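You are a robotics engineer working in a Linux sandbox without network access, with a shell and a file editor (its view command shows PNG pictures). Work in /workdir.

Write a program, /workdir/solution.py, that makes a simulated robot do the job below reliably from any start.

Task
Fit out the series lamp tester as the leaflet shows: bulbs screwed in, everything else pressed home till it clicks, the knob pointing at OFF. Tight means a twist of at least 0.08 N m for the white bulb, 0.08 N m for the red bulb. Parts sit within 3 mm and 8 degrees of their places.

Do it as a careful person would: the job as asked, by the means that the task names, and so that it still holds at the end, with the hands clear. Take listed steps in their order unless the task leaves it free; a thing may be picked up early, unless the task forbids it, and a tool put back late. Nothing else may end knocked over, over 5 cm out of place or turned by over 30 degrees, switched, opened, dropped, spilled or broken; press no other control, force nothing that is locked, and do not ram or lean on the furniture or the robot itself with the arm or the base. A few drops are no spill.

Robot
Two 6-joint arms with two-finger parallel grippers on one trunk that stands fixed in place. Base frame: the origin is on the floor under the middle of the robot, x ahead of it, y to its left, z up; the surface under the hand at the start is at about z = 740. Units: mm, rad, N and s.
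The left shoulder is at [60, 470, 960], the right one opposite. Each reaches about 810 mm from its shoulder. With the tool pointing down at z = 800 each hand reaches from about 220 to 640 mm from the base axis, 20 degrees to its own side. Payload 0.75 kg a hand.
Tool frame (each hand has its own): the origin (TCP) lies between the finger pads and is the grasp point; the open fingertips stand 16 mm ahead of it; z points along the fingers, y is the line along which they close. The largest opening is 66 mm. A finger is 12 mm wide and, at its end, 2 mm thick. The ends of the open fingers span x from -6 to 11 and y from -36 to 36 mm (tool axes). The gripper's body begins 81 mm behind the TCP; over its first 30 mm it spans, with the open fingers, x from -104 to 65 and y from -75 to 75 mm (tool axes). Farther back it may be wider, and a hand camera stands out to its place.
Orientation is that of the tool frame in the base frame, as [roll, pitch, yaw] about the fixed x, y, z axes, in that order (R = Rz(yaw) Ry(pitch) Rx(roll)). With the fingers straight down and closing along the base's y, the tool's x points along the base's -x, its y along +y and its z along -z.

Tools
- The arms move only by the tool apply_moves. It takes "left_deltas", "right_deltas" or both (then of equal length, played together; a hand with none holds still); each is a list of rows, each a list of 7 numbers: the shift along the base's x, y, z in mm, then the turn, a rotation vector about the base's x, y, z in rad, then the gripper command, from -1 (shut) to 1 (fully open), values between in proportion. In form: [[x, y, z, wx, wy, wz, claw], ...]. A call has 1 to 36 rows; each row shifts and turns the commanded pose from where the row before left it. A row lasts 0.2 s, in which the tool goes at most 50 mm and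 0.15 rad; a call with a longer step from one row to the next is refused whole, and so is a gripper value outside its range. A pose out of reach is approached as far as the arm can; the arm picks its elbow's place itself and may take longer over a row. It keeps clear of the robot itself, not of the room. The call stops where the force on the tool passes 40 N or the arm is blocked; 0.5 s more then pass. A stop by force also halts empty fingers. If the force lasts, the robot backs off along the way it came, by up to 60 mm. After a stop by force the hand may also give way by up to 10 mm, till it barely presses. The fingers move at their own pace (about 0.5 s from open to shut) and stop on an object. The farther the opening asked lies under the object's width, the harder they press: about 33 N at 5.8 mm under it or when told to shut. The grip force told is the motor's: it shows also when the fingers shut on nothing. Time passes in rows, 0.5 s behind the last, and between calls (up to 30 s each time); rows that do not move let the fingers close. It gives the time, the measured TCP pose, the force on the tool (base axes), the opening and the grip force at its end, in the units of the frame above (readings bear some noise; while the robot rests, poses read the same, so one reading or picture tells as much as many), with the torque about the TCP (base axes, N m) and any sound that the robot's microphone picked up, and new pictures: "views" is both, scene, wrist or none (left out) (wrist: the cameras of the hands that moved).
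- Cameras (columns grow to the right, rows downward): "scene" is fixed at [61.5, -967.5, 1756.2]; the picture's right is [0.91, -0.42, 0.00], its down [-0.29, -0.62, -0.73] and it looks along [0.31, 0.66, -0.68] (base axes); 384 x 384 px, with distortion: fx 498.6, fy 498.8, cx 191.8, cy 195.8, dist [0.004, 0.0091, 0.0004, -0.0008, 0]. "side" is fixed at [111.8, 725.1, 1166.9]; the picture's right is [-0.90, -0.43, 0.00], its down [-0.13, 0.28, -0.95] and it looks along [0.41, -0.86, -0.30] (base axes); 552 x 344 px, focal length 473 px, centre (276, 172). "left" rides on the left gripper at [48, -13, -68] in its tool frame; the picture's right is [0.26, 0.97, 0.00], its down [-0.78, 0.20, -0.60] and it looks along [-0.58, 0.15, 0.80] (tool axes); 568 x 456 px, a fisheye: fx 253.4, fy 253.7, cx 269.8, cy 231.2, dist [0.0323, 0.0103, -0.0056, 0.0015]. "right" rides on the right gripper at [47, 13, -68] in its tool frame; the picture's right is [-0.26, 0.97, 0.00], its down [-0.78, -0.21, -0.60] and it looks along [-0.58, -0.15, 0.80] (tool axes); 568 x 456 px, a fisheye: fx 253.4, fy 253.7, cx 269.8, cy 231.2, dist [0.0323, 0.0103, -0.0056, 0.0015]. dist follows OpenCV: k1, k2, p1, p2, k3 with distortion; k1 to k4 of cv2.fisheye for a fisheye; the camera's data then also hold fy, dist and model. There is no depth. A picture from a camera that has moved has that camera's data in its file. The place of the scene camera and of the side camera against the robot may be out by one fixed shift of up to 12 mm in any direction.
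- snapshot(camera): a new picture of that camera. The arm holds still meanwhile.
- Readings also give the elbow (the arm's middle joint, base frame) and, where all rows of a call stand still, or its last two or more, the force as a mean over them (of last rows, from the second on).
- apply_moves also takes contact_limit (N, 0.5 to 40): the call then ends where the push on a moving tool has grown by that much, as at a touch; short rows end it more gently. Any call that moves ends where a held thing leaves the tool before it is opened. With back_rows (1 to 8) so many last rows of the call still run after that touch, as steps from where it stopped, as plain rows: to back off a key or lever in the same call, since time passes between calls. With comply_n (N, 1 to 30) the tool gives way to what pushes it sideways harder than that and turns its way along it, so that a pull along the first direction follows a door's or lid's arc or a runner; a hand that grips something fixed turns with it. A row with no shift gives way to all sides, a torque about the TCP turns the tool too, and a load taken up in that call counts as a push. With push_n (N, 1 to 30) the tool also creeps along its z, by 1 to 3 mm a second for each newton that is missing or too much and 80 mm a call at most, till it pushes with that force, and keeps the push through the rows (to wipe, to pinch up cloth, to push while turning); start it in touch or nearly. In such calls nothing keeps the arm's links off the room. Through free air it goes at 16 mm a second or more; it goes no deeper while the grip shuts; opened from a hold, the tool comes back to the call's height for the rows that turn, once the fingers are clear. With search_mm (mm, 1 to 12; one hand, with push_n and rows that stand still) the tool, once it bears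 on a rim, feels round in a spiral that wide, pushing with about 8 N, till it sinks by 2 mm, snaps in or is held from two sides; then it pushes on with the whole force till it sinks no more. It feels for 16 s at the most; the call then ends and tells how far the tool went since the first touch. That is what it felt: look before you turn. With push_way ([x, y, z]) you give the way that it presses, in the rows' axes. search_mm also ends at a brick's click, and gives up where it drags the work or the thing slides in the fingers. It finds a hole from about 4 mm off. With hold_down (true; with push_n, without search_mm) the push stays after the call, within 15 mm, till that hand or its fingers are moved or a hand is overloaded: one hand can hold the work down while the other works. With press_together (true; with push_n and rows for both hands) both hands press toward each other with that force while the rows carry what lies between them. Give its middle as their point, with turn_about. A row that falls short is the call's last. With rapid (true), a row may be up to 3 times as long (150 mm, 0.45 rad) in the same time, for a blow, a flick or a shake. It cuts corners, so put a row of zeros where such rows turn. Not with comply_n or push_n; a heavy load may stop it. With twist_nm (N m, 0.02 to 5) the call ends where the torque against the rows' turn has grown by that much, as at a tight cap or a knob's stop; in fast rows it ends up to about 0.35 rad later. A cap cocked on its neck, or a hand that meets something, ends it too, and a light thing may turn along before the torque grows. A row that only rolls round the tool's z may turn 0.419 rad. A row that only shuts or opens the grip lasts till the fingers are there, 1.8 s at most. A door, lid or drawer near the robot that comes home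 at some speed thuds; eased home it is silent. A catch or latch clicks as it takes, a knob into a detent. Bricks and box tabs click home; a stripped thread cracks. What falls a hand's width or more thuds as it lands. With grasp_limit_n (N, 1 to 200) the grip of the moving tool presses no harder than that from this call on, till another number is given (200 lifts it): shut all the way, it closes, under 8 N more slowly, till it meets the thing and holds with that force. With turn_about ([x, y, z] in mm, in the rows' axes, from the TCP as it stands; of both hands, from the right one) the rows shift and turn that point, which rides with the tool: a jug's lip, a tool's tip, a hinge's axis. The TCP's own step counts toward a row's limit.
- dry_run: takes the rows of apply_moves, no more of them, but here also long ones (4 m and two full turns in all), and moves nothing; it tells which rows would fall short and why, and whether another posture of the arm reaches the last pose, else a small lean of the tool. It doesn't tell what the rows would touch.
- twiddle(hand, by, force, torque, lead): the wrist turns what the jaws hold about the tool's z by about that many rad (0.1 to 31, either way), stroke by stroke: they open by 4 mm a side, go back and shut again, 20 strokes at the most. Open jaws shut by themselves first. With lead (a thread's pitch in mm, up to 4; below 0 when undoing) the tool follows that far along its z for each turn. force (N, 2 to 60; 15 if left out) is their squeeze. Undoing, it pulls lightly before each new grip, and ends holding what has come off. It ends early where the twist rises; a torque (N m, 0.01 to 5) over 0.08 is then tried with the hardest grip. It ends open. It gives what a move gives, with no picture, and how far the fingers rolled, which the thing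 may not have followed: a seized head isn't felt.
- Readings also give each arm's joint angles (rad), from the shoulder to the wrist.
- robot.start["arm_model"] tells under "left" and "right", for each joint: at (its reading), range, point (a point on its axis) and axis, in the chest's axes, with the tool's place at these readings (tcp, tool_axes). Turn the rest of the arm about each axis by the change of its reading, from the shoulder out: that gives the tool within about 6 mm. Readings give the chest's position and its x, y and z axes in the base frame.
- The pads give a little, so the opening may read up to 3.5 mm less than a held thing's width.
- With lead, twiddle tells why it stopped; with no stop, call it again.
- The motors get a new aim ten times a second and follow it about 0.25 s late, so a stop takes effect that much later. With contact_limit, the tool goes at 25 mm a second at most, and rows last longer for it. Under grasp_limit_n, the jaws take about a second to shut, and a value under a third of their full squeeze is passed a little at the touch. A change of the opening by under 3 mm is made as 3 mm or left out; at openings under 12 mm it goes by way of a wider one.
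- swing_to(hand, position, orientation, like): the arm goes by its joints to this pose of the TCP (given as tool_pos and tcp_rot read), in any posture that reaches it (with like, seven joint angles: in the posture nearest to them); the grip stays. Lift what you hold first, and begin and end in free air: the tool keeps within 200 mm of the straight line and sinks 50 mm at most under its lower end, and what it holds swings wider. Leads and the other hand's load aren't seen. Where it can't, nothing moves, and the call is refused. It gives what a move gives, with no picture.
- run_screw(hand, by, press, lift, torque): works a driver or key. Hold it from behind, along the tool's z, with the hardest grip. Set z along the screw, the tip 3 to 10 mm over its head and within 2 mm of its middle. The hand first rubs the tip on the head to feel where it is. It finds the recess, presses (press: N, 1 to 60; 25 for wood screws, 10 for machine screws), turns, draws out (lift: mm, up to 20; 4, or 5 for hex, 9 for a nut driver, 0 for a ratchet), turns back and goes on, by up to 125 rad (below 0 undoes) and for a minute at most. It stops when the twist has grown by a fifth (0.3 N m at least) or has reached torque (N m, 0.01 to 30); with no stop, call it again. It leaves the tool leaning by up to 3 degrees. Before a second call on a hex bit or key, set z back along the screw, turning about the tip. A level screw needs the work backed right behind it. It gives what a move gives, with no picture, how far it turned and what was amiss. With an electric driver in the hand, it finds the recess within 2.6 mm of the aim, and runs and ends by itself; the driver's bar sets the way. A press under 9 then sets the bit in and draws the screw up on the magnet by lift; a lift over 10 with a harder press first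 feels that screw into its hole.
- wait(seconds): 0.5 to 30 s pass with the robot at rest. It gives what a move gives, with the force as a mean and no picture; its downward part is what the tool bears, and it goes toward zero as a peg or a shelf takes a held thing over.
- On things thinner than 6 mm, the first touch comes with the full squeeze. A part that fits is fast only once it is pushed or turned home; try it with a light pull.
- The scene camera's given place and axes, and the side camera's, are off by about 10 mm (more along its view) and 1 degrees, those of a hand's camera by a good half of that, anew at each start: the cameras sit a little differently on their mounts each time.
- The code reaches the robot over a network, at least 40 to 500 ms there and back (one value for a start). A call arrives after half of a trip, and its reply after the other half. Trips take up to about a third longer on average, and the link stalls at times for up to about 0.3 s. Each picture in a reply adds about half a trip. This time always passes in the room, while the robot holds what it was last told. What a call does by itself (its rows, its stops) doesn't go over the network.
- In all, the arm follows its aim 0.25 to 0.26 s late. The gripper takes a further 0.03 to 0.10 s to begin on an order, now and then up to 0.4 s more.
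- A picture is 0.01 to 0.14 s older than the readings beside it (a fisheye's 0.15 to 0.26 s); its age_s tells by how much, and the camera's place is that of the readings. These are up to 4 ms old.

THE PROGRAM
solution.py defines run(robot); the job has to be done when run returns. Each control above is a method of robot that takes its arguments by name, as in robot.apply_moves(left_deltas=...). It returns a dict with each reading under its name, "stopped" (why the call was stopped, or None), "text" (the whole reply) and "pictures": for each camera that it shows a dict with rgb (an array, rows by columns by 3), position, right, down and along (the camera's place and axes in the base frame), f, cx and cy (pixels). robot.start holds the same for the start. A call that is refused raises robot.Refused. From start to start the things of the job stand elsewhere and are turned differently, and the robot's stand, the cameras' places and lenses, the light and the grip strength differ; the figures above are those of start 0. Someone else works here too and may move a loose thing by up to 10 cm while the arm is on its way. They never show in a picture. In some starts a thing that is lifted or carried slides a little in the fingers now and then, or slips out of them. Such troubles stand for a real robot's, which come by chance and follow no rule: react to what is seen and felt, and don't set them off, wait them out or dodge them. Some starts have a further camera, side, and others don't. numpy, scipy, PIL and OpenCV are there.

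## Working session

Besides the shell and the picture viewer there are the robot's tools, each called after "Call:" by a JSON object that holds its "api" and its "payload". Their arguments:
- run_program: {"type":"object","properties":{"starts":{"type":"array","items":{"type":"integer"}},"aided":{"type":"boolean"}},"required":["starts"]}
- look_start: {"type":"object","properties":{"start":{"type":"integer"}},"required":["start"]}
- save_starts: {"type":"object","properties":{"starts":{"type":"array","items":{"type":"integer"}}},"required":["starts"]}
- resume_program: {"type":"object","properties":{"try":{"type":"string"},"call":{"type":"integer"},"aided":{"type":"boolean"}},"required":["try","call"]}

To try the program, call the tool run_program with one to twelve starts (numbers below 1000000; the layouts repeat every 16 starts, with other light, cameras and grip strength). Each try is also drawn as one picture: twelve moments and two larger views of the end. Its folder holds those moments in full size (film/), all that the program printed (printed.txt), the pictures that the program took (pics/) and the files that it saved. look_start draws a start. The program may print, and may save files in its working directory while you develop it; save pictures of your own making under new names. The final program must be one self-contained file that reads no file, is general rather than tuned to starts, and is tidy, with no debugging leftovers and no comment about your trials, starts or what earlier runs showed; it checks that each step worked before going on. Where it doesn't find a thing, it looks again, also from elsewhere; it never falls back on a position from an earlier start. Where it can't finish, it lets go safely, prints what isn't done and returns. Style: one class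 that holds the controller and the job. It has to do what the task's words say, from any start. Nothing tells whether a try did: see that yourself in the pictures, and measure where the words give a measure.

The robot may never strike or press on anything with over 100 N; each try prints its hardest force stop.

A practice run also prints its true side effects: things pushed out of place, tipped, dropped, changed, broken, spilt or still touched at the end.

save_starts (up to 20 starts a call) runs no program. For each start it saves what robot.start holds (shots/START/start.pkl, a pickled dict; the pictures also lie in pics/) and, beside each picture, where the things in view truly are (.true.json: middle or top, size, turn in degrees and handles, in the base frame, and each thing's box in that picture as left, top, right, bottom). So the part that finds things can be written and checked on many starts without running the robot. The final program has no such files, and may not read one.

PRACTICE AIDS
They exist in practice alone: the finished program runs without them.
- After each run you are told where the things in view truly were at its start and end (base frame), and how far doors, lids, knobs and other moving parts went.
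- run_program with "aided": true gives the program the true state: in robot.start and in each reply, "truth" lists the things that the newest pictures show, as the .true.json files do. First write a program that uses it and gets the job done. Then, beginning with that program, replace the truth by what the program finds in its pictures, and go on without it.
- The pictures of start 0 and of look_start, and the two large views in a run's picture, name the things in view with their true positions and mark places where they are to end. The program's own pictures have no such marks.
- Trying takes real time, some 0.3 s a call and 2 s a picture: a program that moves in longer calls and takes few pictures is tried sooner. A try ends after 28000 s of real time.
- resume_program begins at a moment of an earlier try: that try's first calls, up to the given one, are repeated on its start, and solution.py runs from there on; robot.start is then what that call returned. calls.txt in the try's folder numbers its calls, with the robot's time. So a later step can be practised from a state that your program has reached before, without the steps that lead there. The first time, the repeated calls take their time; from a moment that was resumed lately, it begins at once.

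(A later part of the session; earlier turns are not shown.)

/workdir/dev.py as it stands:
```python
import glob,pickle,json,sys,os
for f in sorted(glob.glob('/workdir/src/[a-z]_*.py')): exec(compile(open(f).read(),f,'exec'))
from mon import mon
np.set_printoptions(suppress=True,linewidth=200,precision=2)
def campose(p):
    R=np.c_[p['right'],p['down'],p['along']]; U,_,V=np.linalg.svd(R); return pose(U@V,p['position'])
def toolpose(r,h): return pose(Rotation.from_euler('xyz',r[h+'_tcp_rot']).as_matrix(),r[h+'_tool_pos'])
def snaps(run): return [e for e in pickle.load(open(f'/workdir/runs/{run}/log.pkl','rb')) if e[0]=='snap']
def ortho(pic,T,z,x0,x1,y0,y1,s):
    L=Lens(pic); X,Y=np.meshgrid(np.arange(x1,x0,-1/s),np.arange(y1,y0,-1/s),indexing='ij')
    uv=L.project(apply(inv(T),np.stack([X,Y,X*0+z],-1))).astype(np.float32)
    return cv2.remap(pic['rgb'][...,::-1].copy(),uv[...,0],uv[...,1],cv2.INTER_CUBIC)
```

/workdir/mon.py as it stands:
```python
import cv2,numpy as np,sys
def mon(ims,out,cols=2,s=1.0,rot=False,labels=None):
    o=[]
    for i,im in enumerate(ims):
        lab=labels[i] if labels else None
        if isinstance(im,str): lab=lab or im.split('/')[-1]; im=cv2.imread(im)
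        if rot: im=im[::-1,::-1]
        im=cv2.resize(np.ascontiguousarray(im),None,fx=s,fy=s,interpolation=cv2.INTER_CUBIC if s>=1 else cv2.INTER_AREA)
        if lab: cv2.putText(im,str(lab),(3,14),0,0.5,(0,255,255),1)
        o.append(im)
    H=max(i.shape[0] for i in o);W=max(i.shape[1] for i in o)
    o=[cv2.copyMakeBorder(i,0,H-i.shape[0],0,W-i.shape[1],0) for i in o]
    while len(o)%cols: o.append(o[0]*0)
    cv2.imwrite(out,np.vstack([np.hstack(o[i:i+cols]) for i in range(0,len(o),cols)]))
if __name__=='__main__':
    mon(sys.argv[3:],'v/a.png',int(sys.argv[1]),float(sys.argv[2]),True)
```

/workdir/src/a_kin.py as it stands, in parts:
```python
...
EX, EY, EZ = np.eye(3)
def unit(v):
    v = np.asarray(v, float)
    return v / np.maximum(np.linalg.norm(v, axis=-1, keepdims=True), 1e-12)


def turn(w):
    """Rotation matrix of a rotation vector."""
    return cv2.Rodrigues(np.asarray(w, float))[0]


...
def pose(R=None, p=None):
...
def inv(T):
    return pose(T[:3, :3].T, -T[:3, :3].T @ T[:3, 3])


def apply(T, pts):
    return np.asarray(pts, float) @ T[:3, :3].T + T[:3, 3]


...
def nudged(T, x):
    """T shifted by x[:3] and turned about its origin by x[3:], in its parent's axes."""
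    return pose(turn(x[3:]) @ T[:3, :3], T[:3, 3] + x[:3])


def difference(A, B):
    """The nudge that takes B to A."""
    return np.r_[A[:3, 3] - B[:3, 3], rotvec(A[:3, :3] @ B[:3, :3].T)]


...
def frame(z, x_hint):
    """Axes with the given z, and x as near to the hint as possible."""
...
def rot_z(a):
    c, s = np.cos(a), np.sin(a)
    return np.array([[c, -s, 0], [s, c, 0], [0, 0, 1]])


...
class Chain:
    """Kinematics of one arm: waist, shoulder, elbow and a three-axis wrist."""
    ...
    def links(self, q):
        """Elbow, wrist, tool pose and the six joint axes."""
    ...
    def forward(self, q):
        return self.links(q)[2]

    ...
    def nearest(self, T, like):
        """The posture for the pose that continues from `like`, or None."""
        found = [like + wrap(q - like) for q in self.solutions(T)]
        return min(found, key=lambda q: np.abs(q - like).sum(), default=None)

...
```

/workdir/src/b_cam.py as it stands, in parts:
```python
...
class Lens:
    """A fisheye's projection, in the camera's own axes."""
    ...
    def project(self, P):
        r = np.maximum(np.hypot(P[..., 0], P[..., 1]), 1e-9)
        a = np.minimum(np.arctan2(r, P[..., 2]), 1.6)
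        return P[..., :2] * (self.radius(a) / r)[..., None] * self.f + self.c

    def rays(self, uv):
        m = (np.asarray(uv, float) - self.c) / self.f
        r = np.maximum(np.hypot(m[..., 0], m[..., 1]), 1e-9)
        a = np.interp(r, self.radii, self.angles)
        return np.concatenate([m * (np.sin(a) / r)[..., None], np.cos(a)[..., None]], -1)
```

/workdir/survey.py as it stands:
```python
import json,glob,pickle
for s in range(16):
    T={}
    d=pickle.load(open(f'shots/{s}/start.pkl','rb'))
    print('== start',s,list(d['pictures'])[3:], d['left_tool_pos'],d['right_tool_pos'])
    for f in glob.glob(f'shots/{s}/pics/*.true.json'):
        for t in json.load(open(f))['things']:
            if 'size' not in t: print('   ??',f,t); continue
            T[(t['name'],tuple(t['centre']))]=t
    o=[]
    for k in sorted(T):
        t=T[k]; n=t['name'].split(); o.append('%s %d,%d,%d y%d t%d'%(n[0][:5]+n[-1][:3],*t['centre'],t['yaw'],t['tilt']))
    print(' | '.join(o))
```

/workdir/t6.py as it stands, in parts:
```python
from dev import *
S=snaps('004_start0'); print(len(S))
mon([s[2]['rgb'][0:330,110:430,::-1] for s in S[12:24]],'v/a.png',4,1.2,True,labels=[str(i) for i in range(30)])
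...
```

View /workdir/v/a.png

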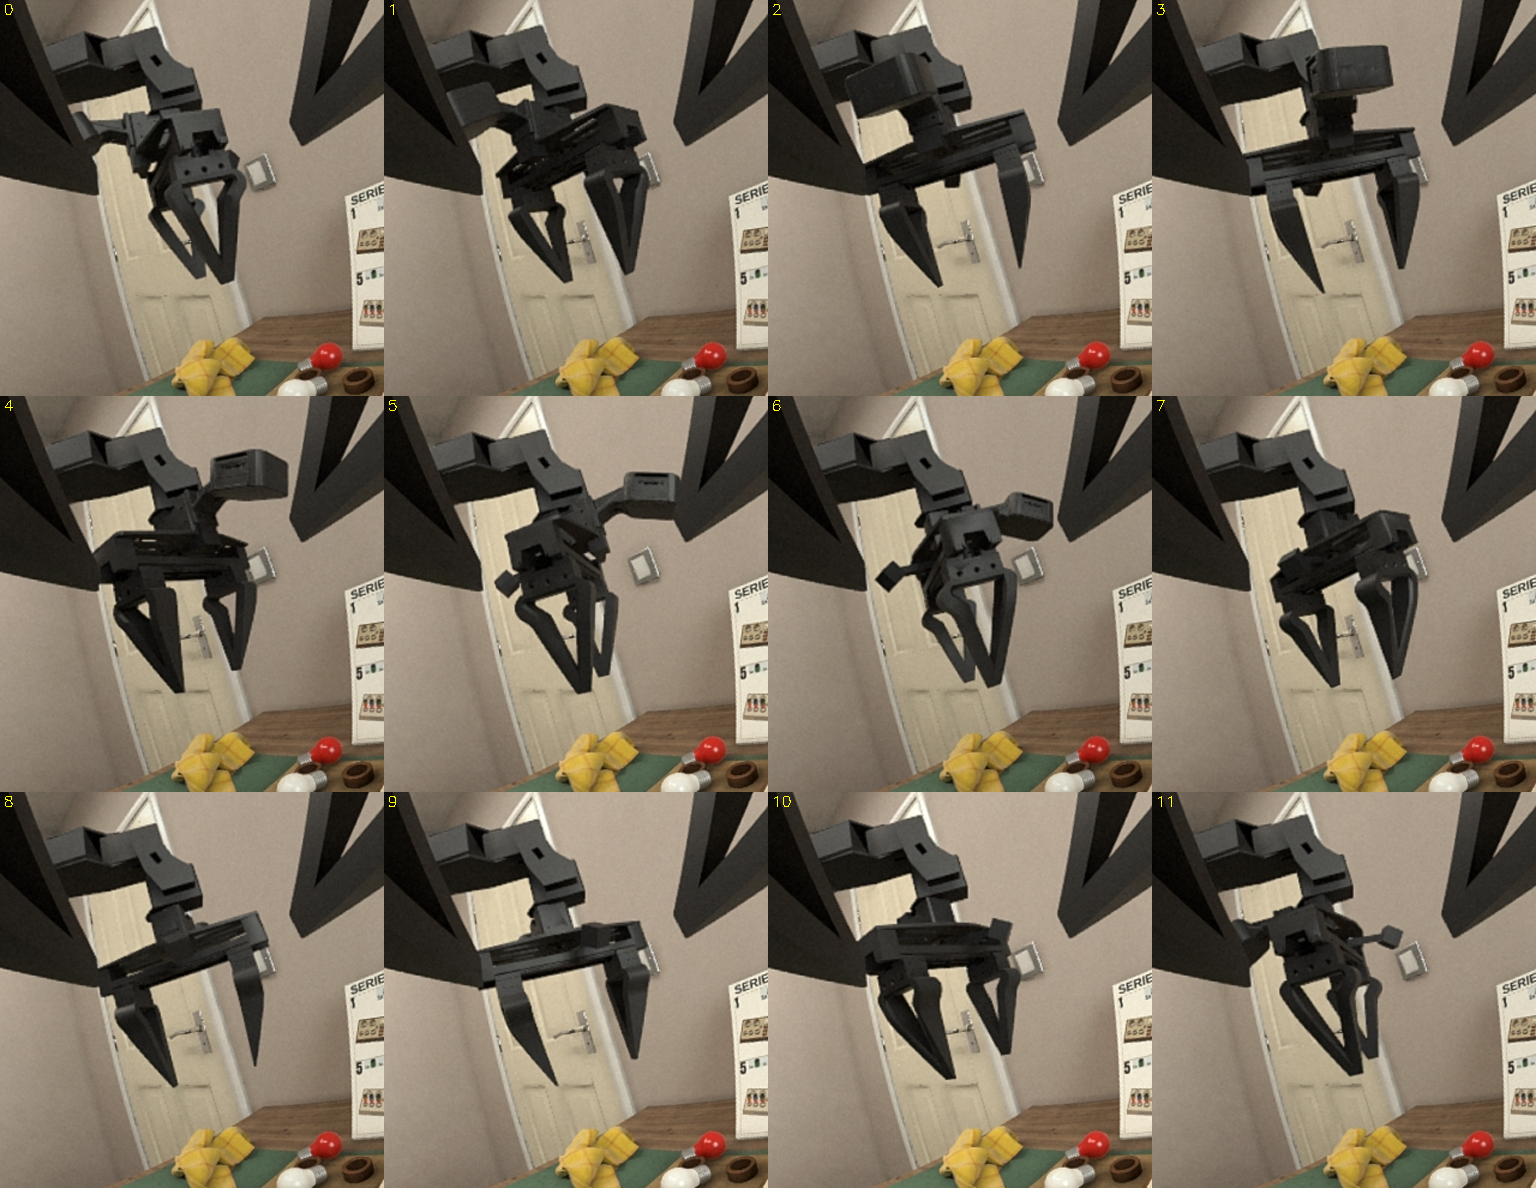

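View /workdir/v/b.png

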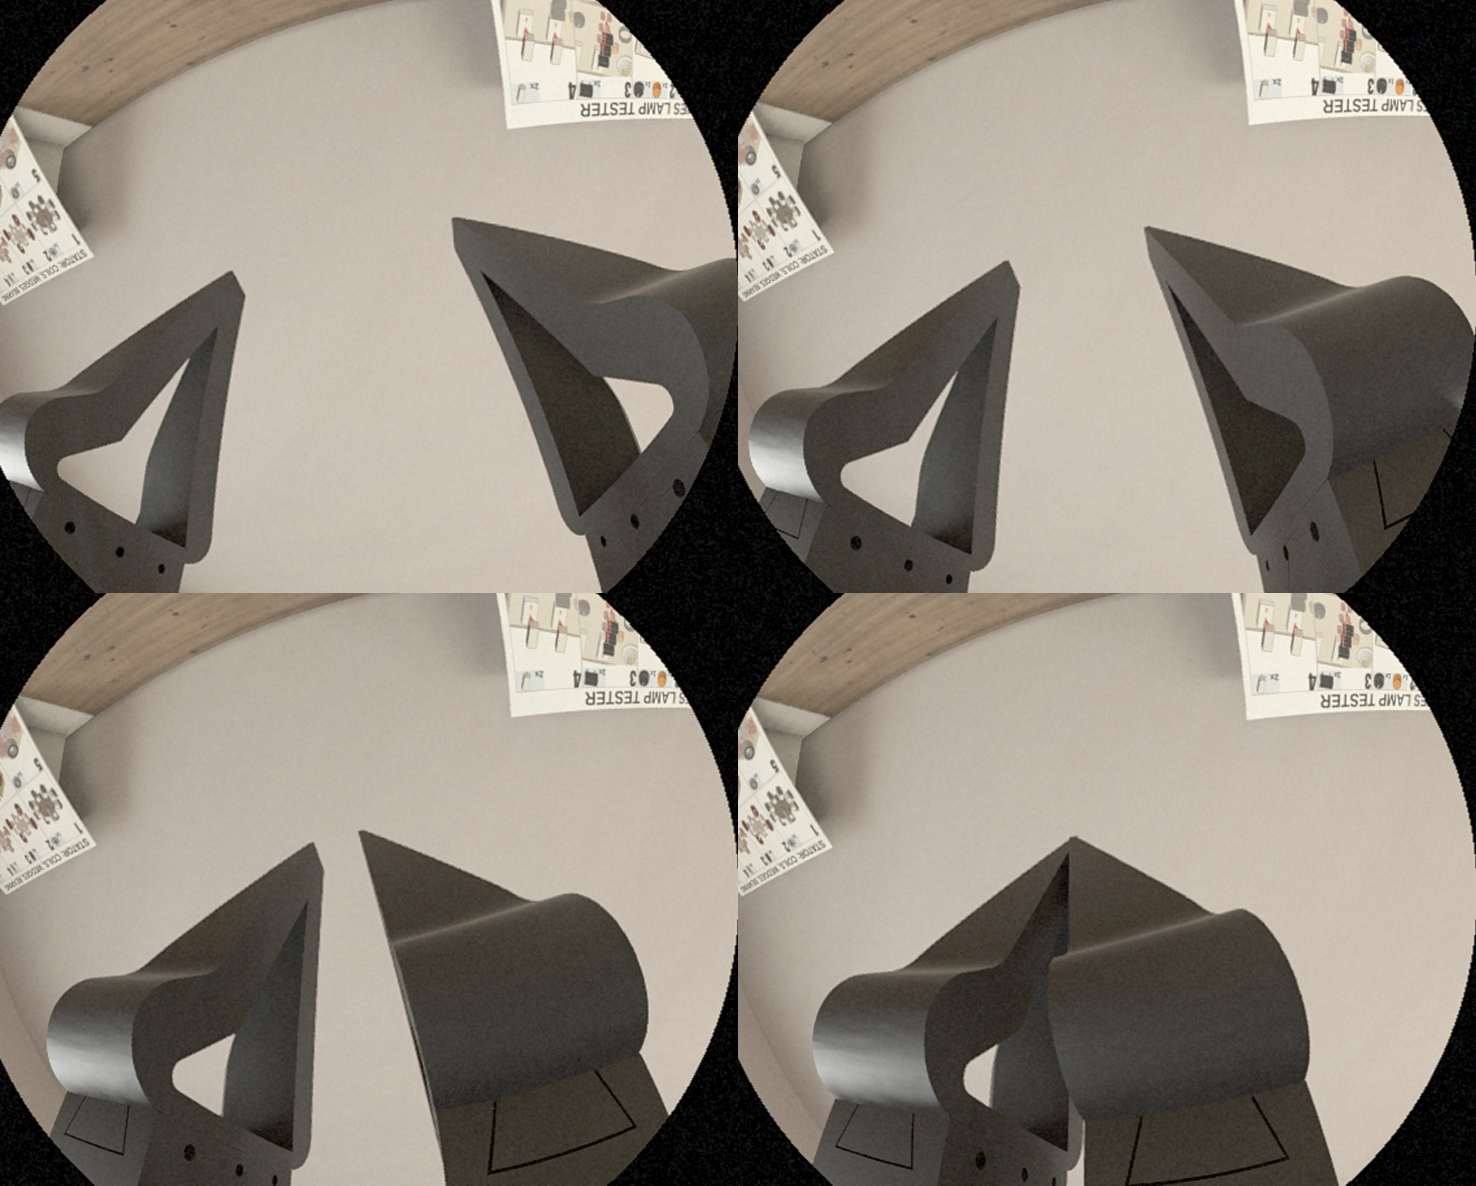

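```bash
cd /workdir
cat > t7.py <<'E'
from dev import *
from scipy.optimize import least_squares
S=snaps('004_start0'); L=Lens(S[6][2]); M0=inv(toolpose(S[6][3],'right'))@campose(S[6][2])
obs=[(-1,66,[(232,271),(245,295),(217,326),(185,548),(122,440),(57,468)]),(-1,40.1,[(268,261),(282,287),(259,317),(233,554),(170,441),(102,473)]),(-1,12.9,[(313,250),(323,279),(307,306),(292,557),(234,441),(172,481)]),
(1,66,[(453,217),(456,247),(482,271),(580,517),(594,376),(673,405)]),(1,40.1,[(407,227),None,(430,281),(515,536),(510,399),(567,445)])]
def res(x):
    M=nudged(M0,x[:6]); P=x[6:].reshape(-1,3); r=[x[:3]/30,x[3:6]/.03]
    for s,g,U in obs:
        for p,u in zip(P,U):
            if u: r.append(L.project(apply(inv(M),[p[0],s*(p[1]+g/2),p[2]]))-((np.array(u)+.5)/1.3-.5))
    return np.concatenate(r)
o=least_squares(res,np.r_[np.zeros(6),np.ravel([[6,0,16],[-6,0,16],[0,0,0],[-10,4,-50],[10,4,-30],[20,4,-50]])])
print(o.x[:3],o.x[3:6]*57.3,np.abs(o.fun).max()); print(o.x[6:].reshape(-1,3))
# turntable carving of the whole hand
for hand,cam,SS in(('left','right',S[12:24]),('right','left',S[24:36])):
    masks=[(cv2.GaussianBlur(s[2]['rgb'],(0,0),.7).max(2)<85).astype(np.float32) for s in SS]
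    Tt=[toolpose(s[3],hand) for s in SS]; Tc=[campose(s[2]) for s in SS]
    def carve(x,G,soft):
        v=np.zeros(len(G))
        for m,a,b in zip(soft,Tt,Tc):
            uv=L.project(apply(inv(nudged(b,x))@a,G)); v+=1-ndimage.map_coordinates(m,uv.T[::-1],order=1)
        return v
    G=np.stack(np.meshgrid(np.arange(-120,80,4.),np.arange(-84,85,4.),np.arange(-150,30,4.),indexing='ij'),-1).reshape(-1,3)
    from scipy.optimize import minimize
    soft=[cv2.GaussianBlur(m,(0,0),1.5) for m in masks]; G=G[carve(np.zeros(6),G,soft)<8]
    f=lambda y:-np.exp(-carve(np.r_[y[:3],y[3:]/200],G,soft)).sum()*1e-2+(y**2).sum()/100
    o=minimize(f,np.zeros(6),method='Powell',options=dict(maxiter=4,xtol=.1)); x=np.r_[o.x[:3],o.x[3:]/200]; print(o.x)
    G=np.stack(np.meshgrid(np.arange(-120,80,1.5),np.arange(-90,90,1.5),np.arange(-210,30,1.5),indexing='ij'),-1)
    V=(carve(x,G.reshape(-1,3),masks)<1.3).reshape(G.shape[:3])
    ims=[]
    for ax,lo in((1,-120),(0,-90)):
        im=cv2.resize((255-np.clip(V.sum(ax).T*12,0,200)).astype(np.uint8),None,fx=3,fy=3,interpolation=0); im=cv2.cvtColor(im,8)
        for z in range(-200,30,20): im[(z+210)*2,::3]=(255,0,0); cv2.putText(im,str(z),(0,(z+210)*2),0,.35,(0,0,255))
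        for u in range(-100 if ax else -80,80,20): im[::3,(u-lo)*2]=(255,0,0); cv2.putText(im,str(u),((u-lo)*2,470),0,.35,(0,0,255))
        ims.append(im)
    cv2.imwrite(f'v/{hand}.png',np.hstack(ims))
mon(['v/left.png','v/right.png'],'v/a.png',2)
E
time python3 t7.py
```

```text
[-0.01  3.64  0.02] [0.65 0.   0.04] 2.2948165280939747
[[  8.69  -0.01  13.79]
 [ -1.54   0.25  14.88]
 [  2.     1.94  -3.35]
 [-18.9    7.88 -55.93]
 [  9.12   6.69 -43.59]
 [ 18.     7.74 -55.25]]
[-13.89 -18.31  -4.08   7.24   3.86   7.62]
[-7.18  8.47 -4.78  5.59  0.92 -1.19]
real	0m16.588s
user	0m23.940s
sys	0m1.328s
```

View /workdir/v/a.png

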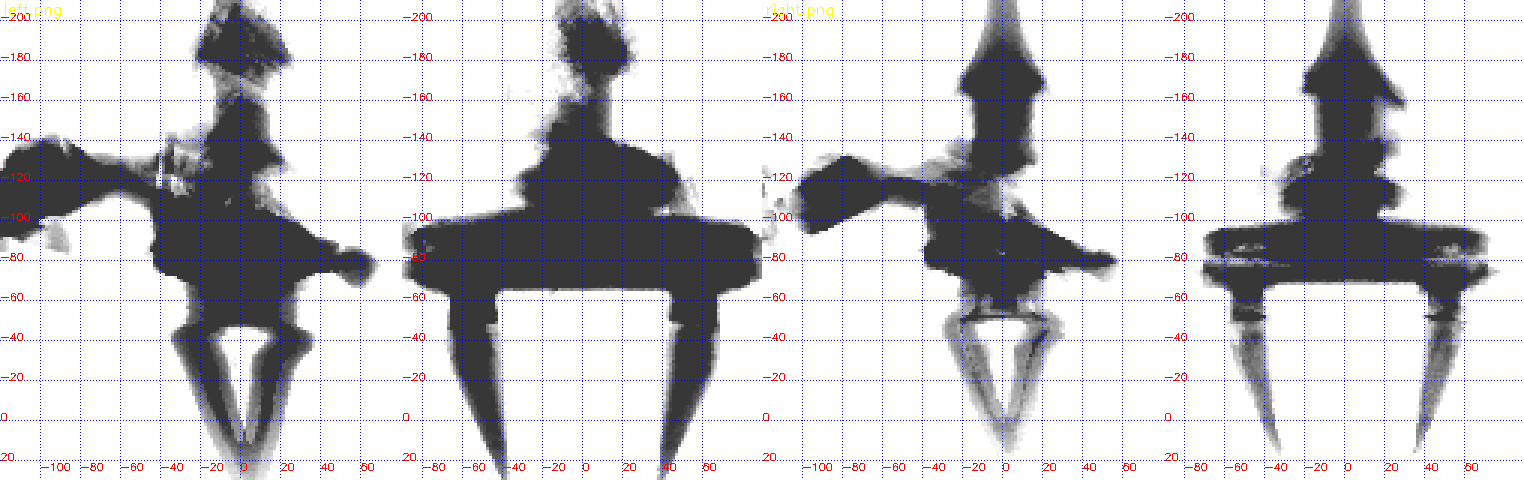

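```bash
cd /workdir; cat > t8.py <<'E'
from dev import *
from scipy.optimize import least_squares
log=pickle.load(open('runs/003_start0/log.pkl','rb')); S=snaps('003_start0'); Ts,X=pickle.load(open('v/sfm_al.pkl','rb'))
_,_,ci,pi,e=pickle.load(open('v/sfm_003_start0.pkl','rb')); cnt=np.bincount(ci[e<1],minlength=60)
G=pose(rot_z(0.006),[560,-65,787])@pose(None,[-3,2,0]); Ts=[G@T for T in Ts]
prev={};dirs=[];d={}
for en in log:
    if en[0]=='move':
        h=en[1]
        if h in prev: dq=en[3]-prev[h]; d[h]=np.where(abs(dq)>1e-4,np.sign(dq),d.get(h,0))
        prev[h]=en[3]
    if en[0]=='snap': dirs.append(d[en[1]].copy())
def torques(ch,q):
    el,wr,T,ax=ch.links(q); piv=np.array([ch.shoulder,ch.shoulder,el,wr,wr,wr])
    ms=[(0.8,(ch.shoulder+el*2)/3,2),(0.75,(el+wr)/2,3),(0.9,apply(T,[-12,0,-110]),6)]
    return np.array([sum(m*9.81e-3*np.cross(p-piv[j],-EZ)@ax[j] for m,p,n in ms if j<n) for j in range(6)])
for h in('right','left'):
    ch=Chain(log[0][1]['arm_model'][h],np.array([0,0,960.])); I=[i for i,s in enumerate(S) if s[1]==h and cnt[i]>60]
    Q=[ch.nearest(toolpose(S[i][3],h),np.array(S[i][3][h+'_joint angles'])[ch.JOINTS]) for i in I]
    M0=inv(toolpose(S[I[0]][3],h))@campose(S[I[0]][2]); TQ=[torques(ch,q) for q in Q]
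    for name,use in(('off',[1,1,1,0,0,0,0]),('off+sag',[1,1,1,1,0,0,0]),('+play',[1,1,1,1,1,0,0]),('+dir',[1,1,1,1,1,1,0]),('+gain',[1,1,1,1,1,1,1])):
        def res(x):
            x=x.reshape(7,6)*np.array(use)[:,None]; r=[]
            for i,q,t in zip(I,Q,TQ):
                T=nudged(ch.forward(q+x[0]+x[3]*t+x[4]*np.tanh(t/.05)+x[5]*dirs[i]+x[6]*(q-Q[0])),np.zeros(6))@nudged(M0,x[1]*[1e3,1e3,1e3,1,1,1])
                T=pose(None,ch.shoulder)@pose(turn(x[2,3:]),x[2,:3]*1e3)@pose(None,-ch.shoulder)@T
                r.append(difference(T,Ts[i])*[1,1,1,200,200,200])
            return np.r_[np.ravel(r),(x/np.array([[.05],[.01],[.005],[.02],[.01],[.01],[.01]])).ravel()*.5]
        o=least_squares(res,np.zeros(42)); r=o.fun[:-42].reshape(-1,6)
        print(h,name,len(I),r.std(0)*[1,1,1,.286,.286,.286])
        if name in('off+sag','+gain'): print((o.x.reshape(7,6)*1000).round(1)[np.array(use)>0])
E
python3 t8.py
```

```text
right off 25 [0.43 0.45 0.36 0.07 0.07 0.07]
right off+sag 25 [0.44 0.43 0.33 0.06 0.07 0.06]
[[ 12.    0.1 -16.3 -34.7  30.7  48.2]
 [ -0.4   4.1   0.2   3.6  -2.4   1.7]
 [  4.7   0.8  -4.   -3.2   4.5   0.1]
 [ -0.   -0.1   2.3  -3.1   0.5 -11.9]]
right +play 25 [0.43 0.43 0.33 0.06 0.07 0.06]
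right +dir 25 [0.42 0.42 0.3  0.06 0.07 0.06]
right +gain 25 [0.39 0.25 0.25 0.07 0.07 0.07]
[[ 12.8   5.2  -6.1 -34.2  30.   48.1]
 [ -0.3   4.   -0.2   3.7  -2.3   1.7]
 [  4.3   0.6  -3.6  -2.9   3.7   0.1]
 [ -0.   -0.3  -1.3  -1.3  -3.2  -0.3]
 [ -0.    0.2  -0.2  -0.2   0.7  -1.6]
 [  0.   -0.3  -0.3  -0.   -0.3   0.2]
 [ -4.5  -1.6  -3.4   0.1  -0.4  -0.3]]
left off 24 [0.39 0.37 0.3  0.08 0.08 0.07]
left off+sag 24 [0.39 0.34 0.28 0.08 0.09 0.07]
[[ -3.4   1.1 -19.8   5.1 -20.   23.5]
 [  8.2   0.3  -6.6 -10.7  -0.4  -1.1]
 [ -6.   -1.3  -2.1   0.7   9.5   0. ]
 [ -0.   -0.3   2.2  -1.8  -1.6  -6.1]]
left +play 24 [0.39 0.34 0.28 0.08 0.09 0.07]
left +dir 24 [0.39 0.3  0.26 0.08 0.09 0.07]
left +gain 24 [0.36 0.28 0.25 0.08 0.09 0.07]
[[ -3.5   5.6 -23.6   4.8 -18.6  24.2]
 [  8.2   0.4  -6.8 -10.8  -0.5  -1.1]
 [ -6.2  -1.   -1.5  -0.1   8.7   0. ]
 [ -0.   -0.5   3.    0.3  -5.5  -0.8]
 [ -0.    0.2  -0.9   0.7  -1.9  -0.9]
 [ -0.1  -0.1  -0.1   0.1   0.1  -0.6]
 [ -3.1  -0.1  -0.    2.6  -1.5   0.5]]
```

```bash
cd /workdir
cat > src/c_shapes.py <<'E'


# ---------------------------------------------------------------- shapes

def spaced(length, step):
    n = max(1, int(length / step + 0.5))
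    return (np.arange(n) + 0.5) / n


class Box:
    """An upright block; `bevel` rounds its edges."""

    def __init__(self, x, y, z0, z1, size_x, size_y, paint, bevel=0.0):
        self.centre = np.array([x, y, (z0 + z1) / 2])
        self.half = np.array([size_x, size_y, z1 - z0]) / 2
        self.paint, self.bevel, self.reach = paint, bevel, np.linalg.norm(self.half)

    def hit(self, eye, rays):
        d = np.where(np.abs(rays) < 1e-9, 1e-9, rays)
        mid, span = (self.centre - eye) / d, self.half / np.abs(d)
        near, far = (mid - span).max(1), (mid + span).min(1)
        ok = (near <= far) & (near > 0)
        if self.bevel:
            p = eye + rays * np.where(ok, (near + far) / 2, 0)[:, None]
            ok &= self.distance(p) < 0.1
        return np.where(ok, near, np.inf), np.full(len(rays), self.paint)

    def outline(self, eye, step):
        points, ways = [], []
        core = self.half - self.bevel
        e = eye - self.centre
        for a in range(3):
            if core[a] < 0.3:
                continue
            b, c = (a + 1) % 3, (a + 2) % 3
            for sb, sc in ((1, 1), (1, -1), (-1, 1), (-1, -1)):
                if (sb * e[b] > self.half[b]) == (sc * e[c] > self.half[c]):
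                    continue
                t = spaced(2 * core[a], step)
                p = np.zeros((len(t), 3))
                p[:, a], p[:, b], p[:, c] = (2 * t - 1) * core[a], sb * core[b], sc * core[c]
                out = unit(np.cross(np.eye(3)[a], p[0] - e))
                out *= np.sign(out[b] * sb + out[c] * sc)
                points.append(self.centre + p + self.bevel * out)
                ways.append(np.tile(np.eye(3)[a], (len(t), 1)))
        return points, ways

    def distance(self, P):
        d = np.abs(P - self.centre) - (self.half - self.bevel)
        return np.linalg.norm(np.maximum(d, 0), axis=-1) + np.minimum(d.max(-1), 0) - self.bevel

    def skin(self, step):
        grid = [np.linspace(-h, h, int(2 * h / step) + 2) for h in self.half - 0.3 * self.bevel]
        p = np.stack(np.meshgrid(*grid), -1).reshape(-1, 3)
        return self.centre + p[(np.abs(p) > self.half - 0.3 * self.bevel - 1e-6).any(1)]


class Round:
    """An upright cylinder or cone; `bore` is (radius, depth, wall's paint, floor's paint)."""

    def __init__(self, x, y, z0, z1, radius, paint, top_radius=None, bore=None):
        self.centre = np.array([x, y, (z0 + z1) / 2])
        self.half, self.paint, self.bore = (z1 - z0) / 2, paint, bore
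        self.radii = (radius, radius if top_radius is None else top_radius)
        self.mean, self.slope = np.mean(self.radii), (self.radii[1] - radius) / (z1 - z0)
        self.reach = np.hypot(max(self.radii), self.half)

    def hit(self, eye, rays):
        e, (dx, dy, dz) = eye - self.centre, rays.T
        dz = np.where(np.abs(dz) < 1e-9, 1e-9, dz)
        r = self.mean + self.slope * e[2]
        a = dx * dx + dy * dy - (self.slope * dz) ** 2
        a = np.where(np.abs(a) < 1e-12, 1e-12, a)
        b = e[0] * dx + e[1] * dy - r * self.slope * dz
        disc = b * b - a * (e[0] ** 2 + e[1] ** 2 - r * r)
        side = (-b - np.sqrt(np.maximum(disc, 0))) / a
        t = np.where((disc > 0) & (side > 0) & (np.abs(e[2] + side * dz) <= self.half), side, np.inf)
        up = int(e[2] > 0)
        cap = ((2 * up - 1) * self.half - e[2]) / dz
        off = np.hypot(e[0] + cap * dx, e[1] + cap * dy)
        on_cap = (off <= self.radii[up]) & (cap > 0) & (abs(e[2]) > self.half)
        t = np.where(on_cap, cap, t)
        paint = np.full(len(rays), self.paint)
        if self.bore and up:
            radius, depth, wall, floor = self.bore
            down = (self.half - depth - e[2]) / dz
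            on_floor = np.hypot(e[0] + down * dx, e[1] + down * dy) < radius
            paint = np.where(on_cap & (off < radius), np.where(on_floor, floor, wall), paint)
        return t, paint

    def outline(self, eye, step):
        e = eye - self.centre
        rings = [(self.radii[1], self.half)] + ([(self.radii[0], -self.half)] if self.half > 0.3 else [])
        if self.bore:
            rings += [(self.bore[0], self.half), (self.bore[0], self.half - self.bore[1])]
        points, ways = [], []
        for r, z in rings:
            a = 2 * np.pi * spaced(2 * np.pi * r, step)
            points.append(self.centre + np.c_[r * np.cos(a), r * np.sin(a), np.full(len(a), z)])
            ways.append(np.c_[-np.sin(a), np.cos(a), 0 * a])
        c = (self.mean + self.slope * e[2]) / max(np.hypot(e[0], e[1]), 1e-6)
        if abs(c) < 1 and self.half > 0.9:
            z = (2 * spaced(2 * self.half, step) - 1) * self.half
            for a in np.arctan2(e[1], e[0]) + np.array([-1, 1]) * np.arccos(c):
                out = np.array([np.cos(a), np.sin(a), 0])
                points.append(self.centre + np.outer(self.mean + self.slope * z, out) + np.outer(z, EZ))
                ways.append(np.tile(unit(EZ + self.slope * out), (len(z), 1)))
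        return points, ways

    def distance(self, P):
        p = P - self.centre
        z = np.clip(p[..., 2], -self.half, self.half)
        dr, dz = np.hypot(p[..., 0], p[..., 1]) - self.mean - self.slope * z, np.abs(p[..., 2]) - self.half
        return np.hypot(np.maximum(dr, 0), np.maximum(dz, 0)) + np.minimum(np.maximum(dr, dz), 0)

    def skin(self, step):
        rings = [(self.mean + self.slope * z, z) for z in np.linspace(-self.half, self.half, int(2 * self.half / step) + 2)]
        for r, z in zip(self.radii, (-self.half, self.half)):
            rings += [(inner, z) for inner in np.arange(r - step, 0, -step)]
        return self.centre + np.concatenate([circle(r, z, step) for r, z in rings])


class Ball:
    def __init__(self, z, radius, paint):
        self.centre, self.reach, self.paint = np.array([0, 0, z], float), radius, paint

    def hit(self, eye, rays):
        e = self.centre - eye
        b = rays @ e
        disc = b * b - e @ e + self.reach ** 2
        return np.where((disc > 0) & (b > 0), b - np.sqrt(np.abs(disc)), np.inf), np.full(len(rays), self.paint)

    def outline(self, eye, step):
        e = eye - self.centre
        c = min(self.reach / np.linalg.norm(e), 0.99)
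        ring, R = circle(self.reach * np.sqrt(1 - c * c), self.reach * c, step), frame(e, EX)
        return [self.centre + ring @ R.T], [unit(np.cross(EZ, ring)) @ R.T]

    def distance(self, P):
        return np.linalg.norm(P - self.centre, axis=-1) - self.reach

    def skin(self, step):
        a = np.pi * spaced(np.pi * self.reach, step)
        return self.centre + np.concatenate([circle(self.reach * np.sin(b), self.reach * np.cos(b), step) for b in a])


def circle(radius, z, step):
    a = 2 * np.pi * spaced(2 * np.pi * radius, min(step, radius))
    return np.c_[radius * np.cos(a), radius * np.sin(a), np.full(len(a), z)]


class Solid:
    """A rigid thing made of boxes, cylinders and balls."""

    def __init__(self, pieces):
        self.pieces = pieces
        self.centres = np.array([p.centre for p in pieces])
        self.reaches = np.array([p.reach for p in pieces])

    def cast(self, eye, rays):
        """For each ray: the distance to the thing, the piece that it meets and the paint there."""
        e = self.centres - eye
        along = e @ rays.T
        d2, r2 = (e * e).sum(1)[:, None], self.reaches[:, None] ** 2
        close = (d2 - along ** 2 < r2) & ((along > 0) | (d2 < r2))
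        depth, piece, paint = np.full(len(rays), np.inf), np.full(len(rays), -1), np.full(len(rays), -1)
        for k in np.flatnonzero(close.any(1)):
            i = np.flatnonzero(close[k])
            t, p = self.pieces[k].hit(eye, rays[i])
            first = t < depth[i]
            i = i[first]
            depth[i], piece[i], paint[i] = t[first], k, p[first]
        return depth, piece, paint

    def outline(self, eye, spacing):
        """Points that may lie on an edge in a picture from `eye`, their tangents and their pieces."""
        points, ways, owners = [], [], []
        for k, piece in enumerate(self.pieces):
            p, w = piece.outline(eye, spacing * max(np.linalg.norm(piece.centre - eye), 0.6 * piece.reach))
            points += p
            ways += w
            owners += [np.full(len(q), k) for q in p]
        return np.concatenate(points), np.concatenate(ways), np.concatenate(owners)

    def distance(self, P):
        return np.min([p.distance(P) for p in self.pieces], 0)

    def skin(self, step):
        return np.concatenate([p.skin(step) for p in self.pieces])
E
cat > src/d_world.py <<'E'


# ---------------------------------------------------------------- the things of the job

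(CREAM, CASE, BOARD, WOOD, RED, BLACK, CHINA, YELLOW, BLUE, GREEN, GREY, BRASS, STEEL, SLOT, ORANGE, TABLE, MAT,
 SHELL) = range(18)
BOARD_TOP, PLATE = 9.0, 47.0
LAMPS = {"red bulb": (52.0, 40.0), "white bulb": (52.0, 115.0)}
CUPS = {"green capacitor": (-45.0, 20.0, 17.5, GREEN), "blue capacitor": (-45.0, 75.0, 15.0, BLUE),
        "yellow capacitor": (-45.0, 125.0, 12.5, YELLOW)}
JACKS = [(-10.0, -45.0), (-45.0, -45.0), (-80.0, -45.0)]
FUSE_BASES = [(50.0, -45.0), (50.0, -112.0)]
NEON, SHAFT = (5.0, -3.0), (-55.0, -117.5)


def bench():
    """The tester on its job board: origin on the table under its middle, x away from its front."""
    z = PLATE
    pieces = [Box(0, 0, 0, BOARD_TOP, 250, 720, BOARD), Box(0, 0, BOARD_TOP, z - 1, 210, 330, CASE),
              Box(0, 0, z - 1, z, 200, 320, CREAM)]
    for (x, y), ring in zip(LAMPS.values(), (RED, GREY)):
        pieces += [Round(x, y, z, z + 0.1, 33, ring), Round(x, y, z, z + 6, 28, CHINA),
                   Round(x, y, z + 6, z + 29, 20, CHINA, bore=(13.5, 20, SHELL, SHELL))]
    for x, y, r, paint in CUPS.values():
        pieces += [Round(x, y, z, z + 0.1, r + 7.5, paint),
                   Round(x, y, z, z + 14, r + 3.5, BLACK, bore=(r + 0.7, 13.8, BLACK, paint))]
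    for x, y in JACKS:
        for side in (-9.5, 9.5):
            pieces += [Round(x, y + side, z, z + 14, 6.5, RED), Box(x, y + side, z + 14, z + 14.05, 4.6, 4.6, SLOT)]
    for x, y in FUSE_BASES:
        pieces += [Box(x, y, z, z + 14, 64, 30, CHINA)]
        pieces += [Box(x + side, y, z + 14, z + 14.05, 10, 3, SLOT) for side in (-16, 16)]
    pieces += [Round(*NEON, z, z + 2, 10.5, GREY), Round(*NEON, z + 2, z + 12, 4, STEEL),
               Round(*SHAFT, z, z + 3, 8, BRASS), Round(*SHAFT, z + 3, z + 16, 3, STEEL)]
    z = BOARD_TOP
    pieces += [Round(75, y, z, z + 18, 20, WOOD, bore=(14.5, 17.9, WOOD, WOOD)) for y in (225, 305)]
    pieces += [Round(x, y, z, z + 5, r + 4.5, WOOD, bore=(r + 1.5, 4.9, WOOD, BOARD))
               for x, y, r in ((-75, 215, 12.5), (-20, 265, 15), (-75, 315, 17.5))]
    pieces += [Box(x, -225, z, z + 14, 18, 40, WOOD) for x in (-10, -55, -100)]
    pieces += [Box(75, y, z, z + 14, 62, 26, WOOD) for y in (-225, -300)]
    pieces += [Round(x, -305, z, z + 7, 2.3, STEEL) for x in (-25, -90)]
    return Solid(pieces)
E
cat > t9.py <<'E'
from dev import *
S=snaps('003_start0'); Ts,X=pickle.load(open('v/sfm_al.pkl','rb'))
G=pose(rot_z(-0.006),[0,0,47])@pose(None,[-3,2,0]); Ts=[G@T for T in Ts]
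B=bench(); L=Lens(S[0][2]); o=[]
for i,(x0,y0) in ((12,(60,0)),(22,(200,0)),(14,(60,0)),(41,(130,0))):
    T=Ts[i]; t=time.time(); P,W,K=B.outline(T[:3,3],.012); uv=L.project(apply(inv(T),P)); d=unit(L.project(apply(inv(T),P+.01*W))-uv); n=d[:,::-1]*[1,-1]
    a=B.cast(T[:3,3],L.rays(uv+n*.8)@T[:3,:3].T); b=B.cast(T[:3,3],L.rays(uv-n*.8)@T[:3,:3].T)
    ok=(a[2]!=b[2])&((a[1]==K)|(b[1]==K)); print(len(P),ok.sum(),time.time()-t)
    im=cv2.resize(S[i][2]['rgb'][y0:y0+210,x0:x0+260,::-1],None,fx=3,fy=3,interpolation=cv2.INTER_CUBIC)
    for u in uv[ok]: cv2.circle(im,tuple(((u-[x0,y0]+.5)*3*16-8).astype(int)),16,(255,255,0),-1,cv2.LINE_AA,4)
    o.append(im)
mon(o,'v/a.png',2)
E
python3 t9.py
```

```text
5528 3463 0.02577042579650879
4500 2928 0.021992921829223633
3191 1887 0.018567323684692383
3310 2083 0.017732620239257812
```

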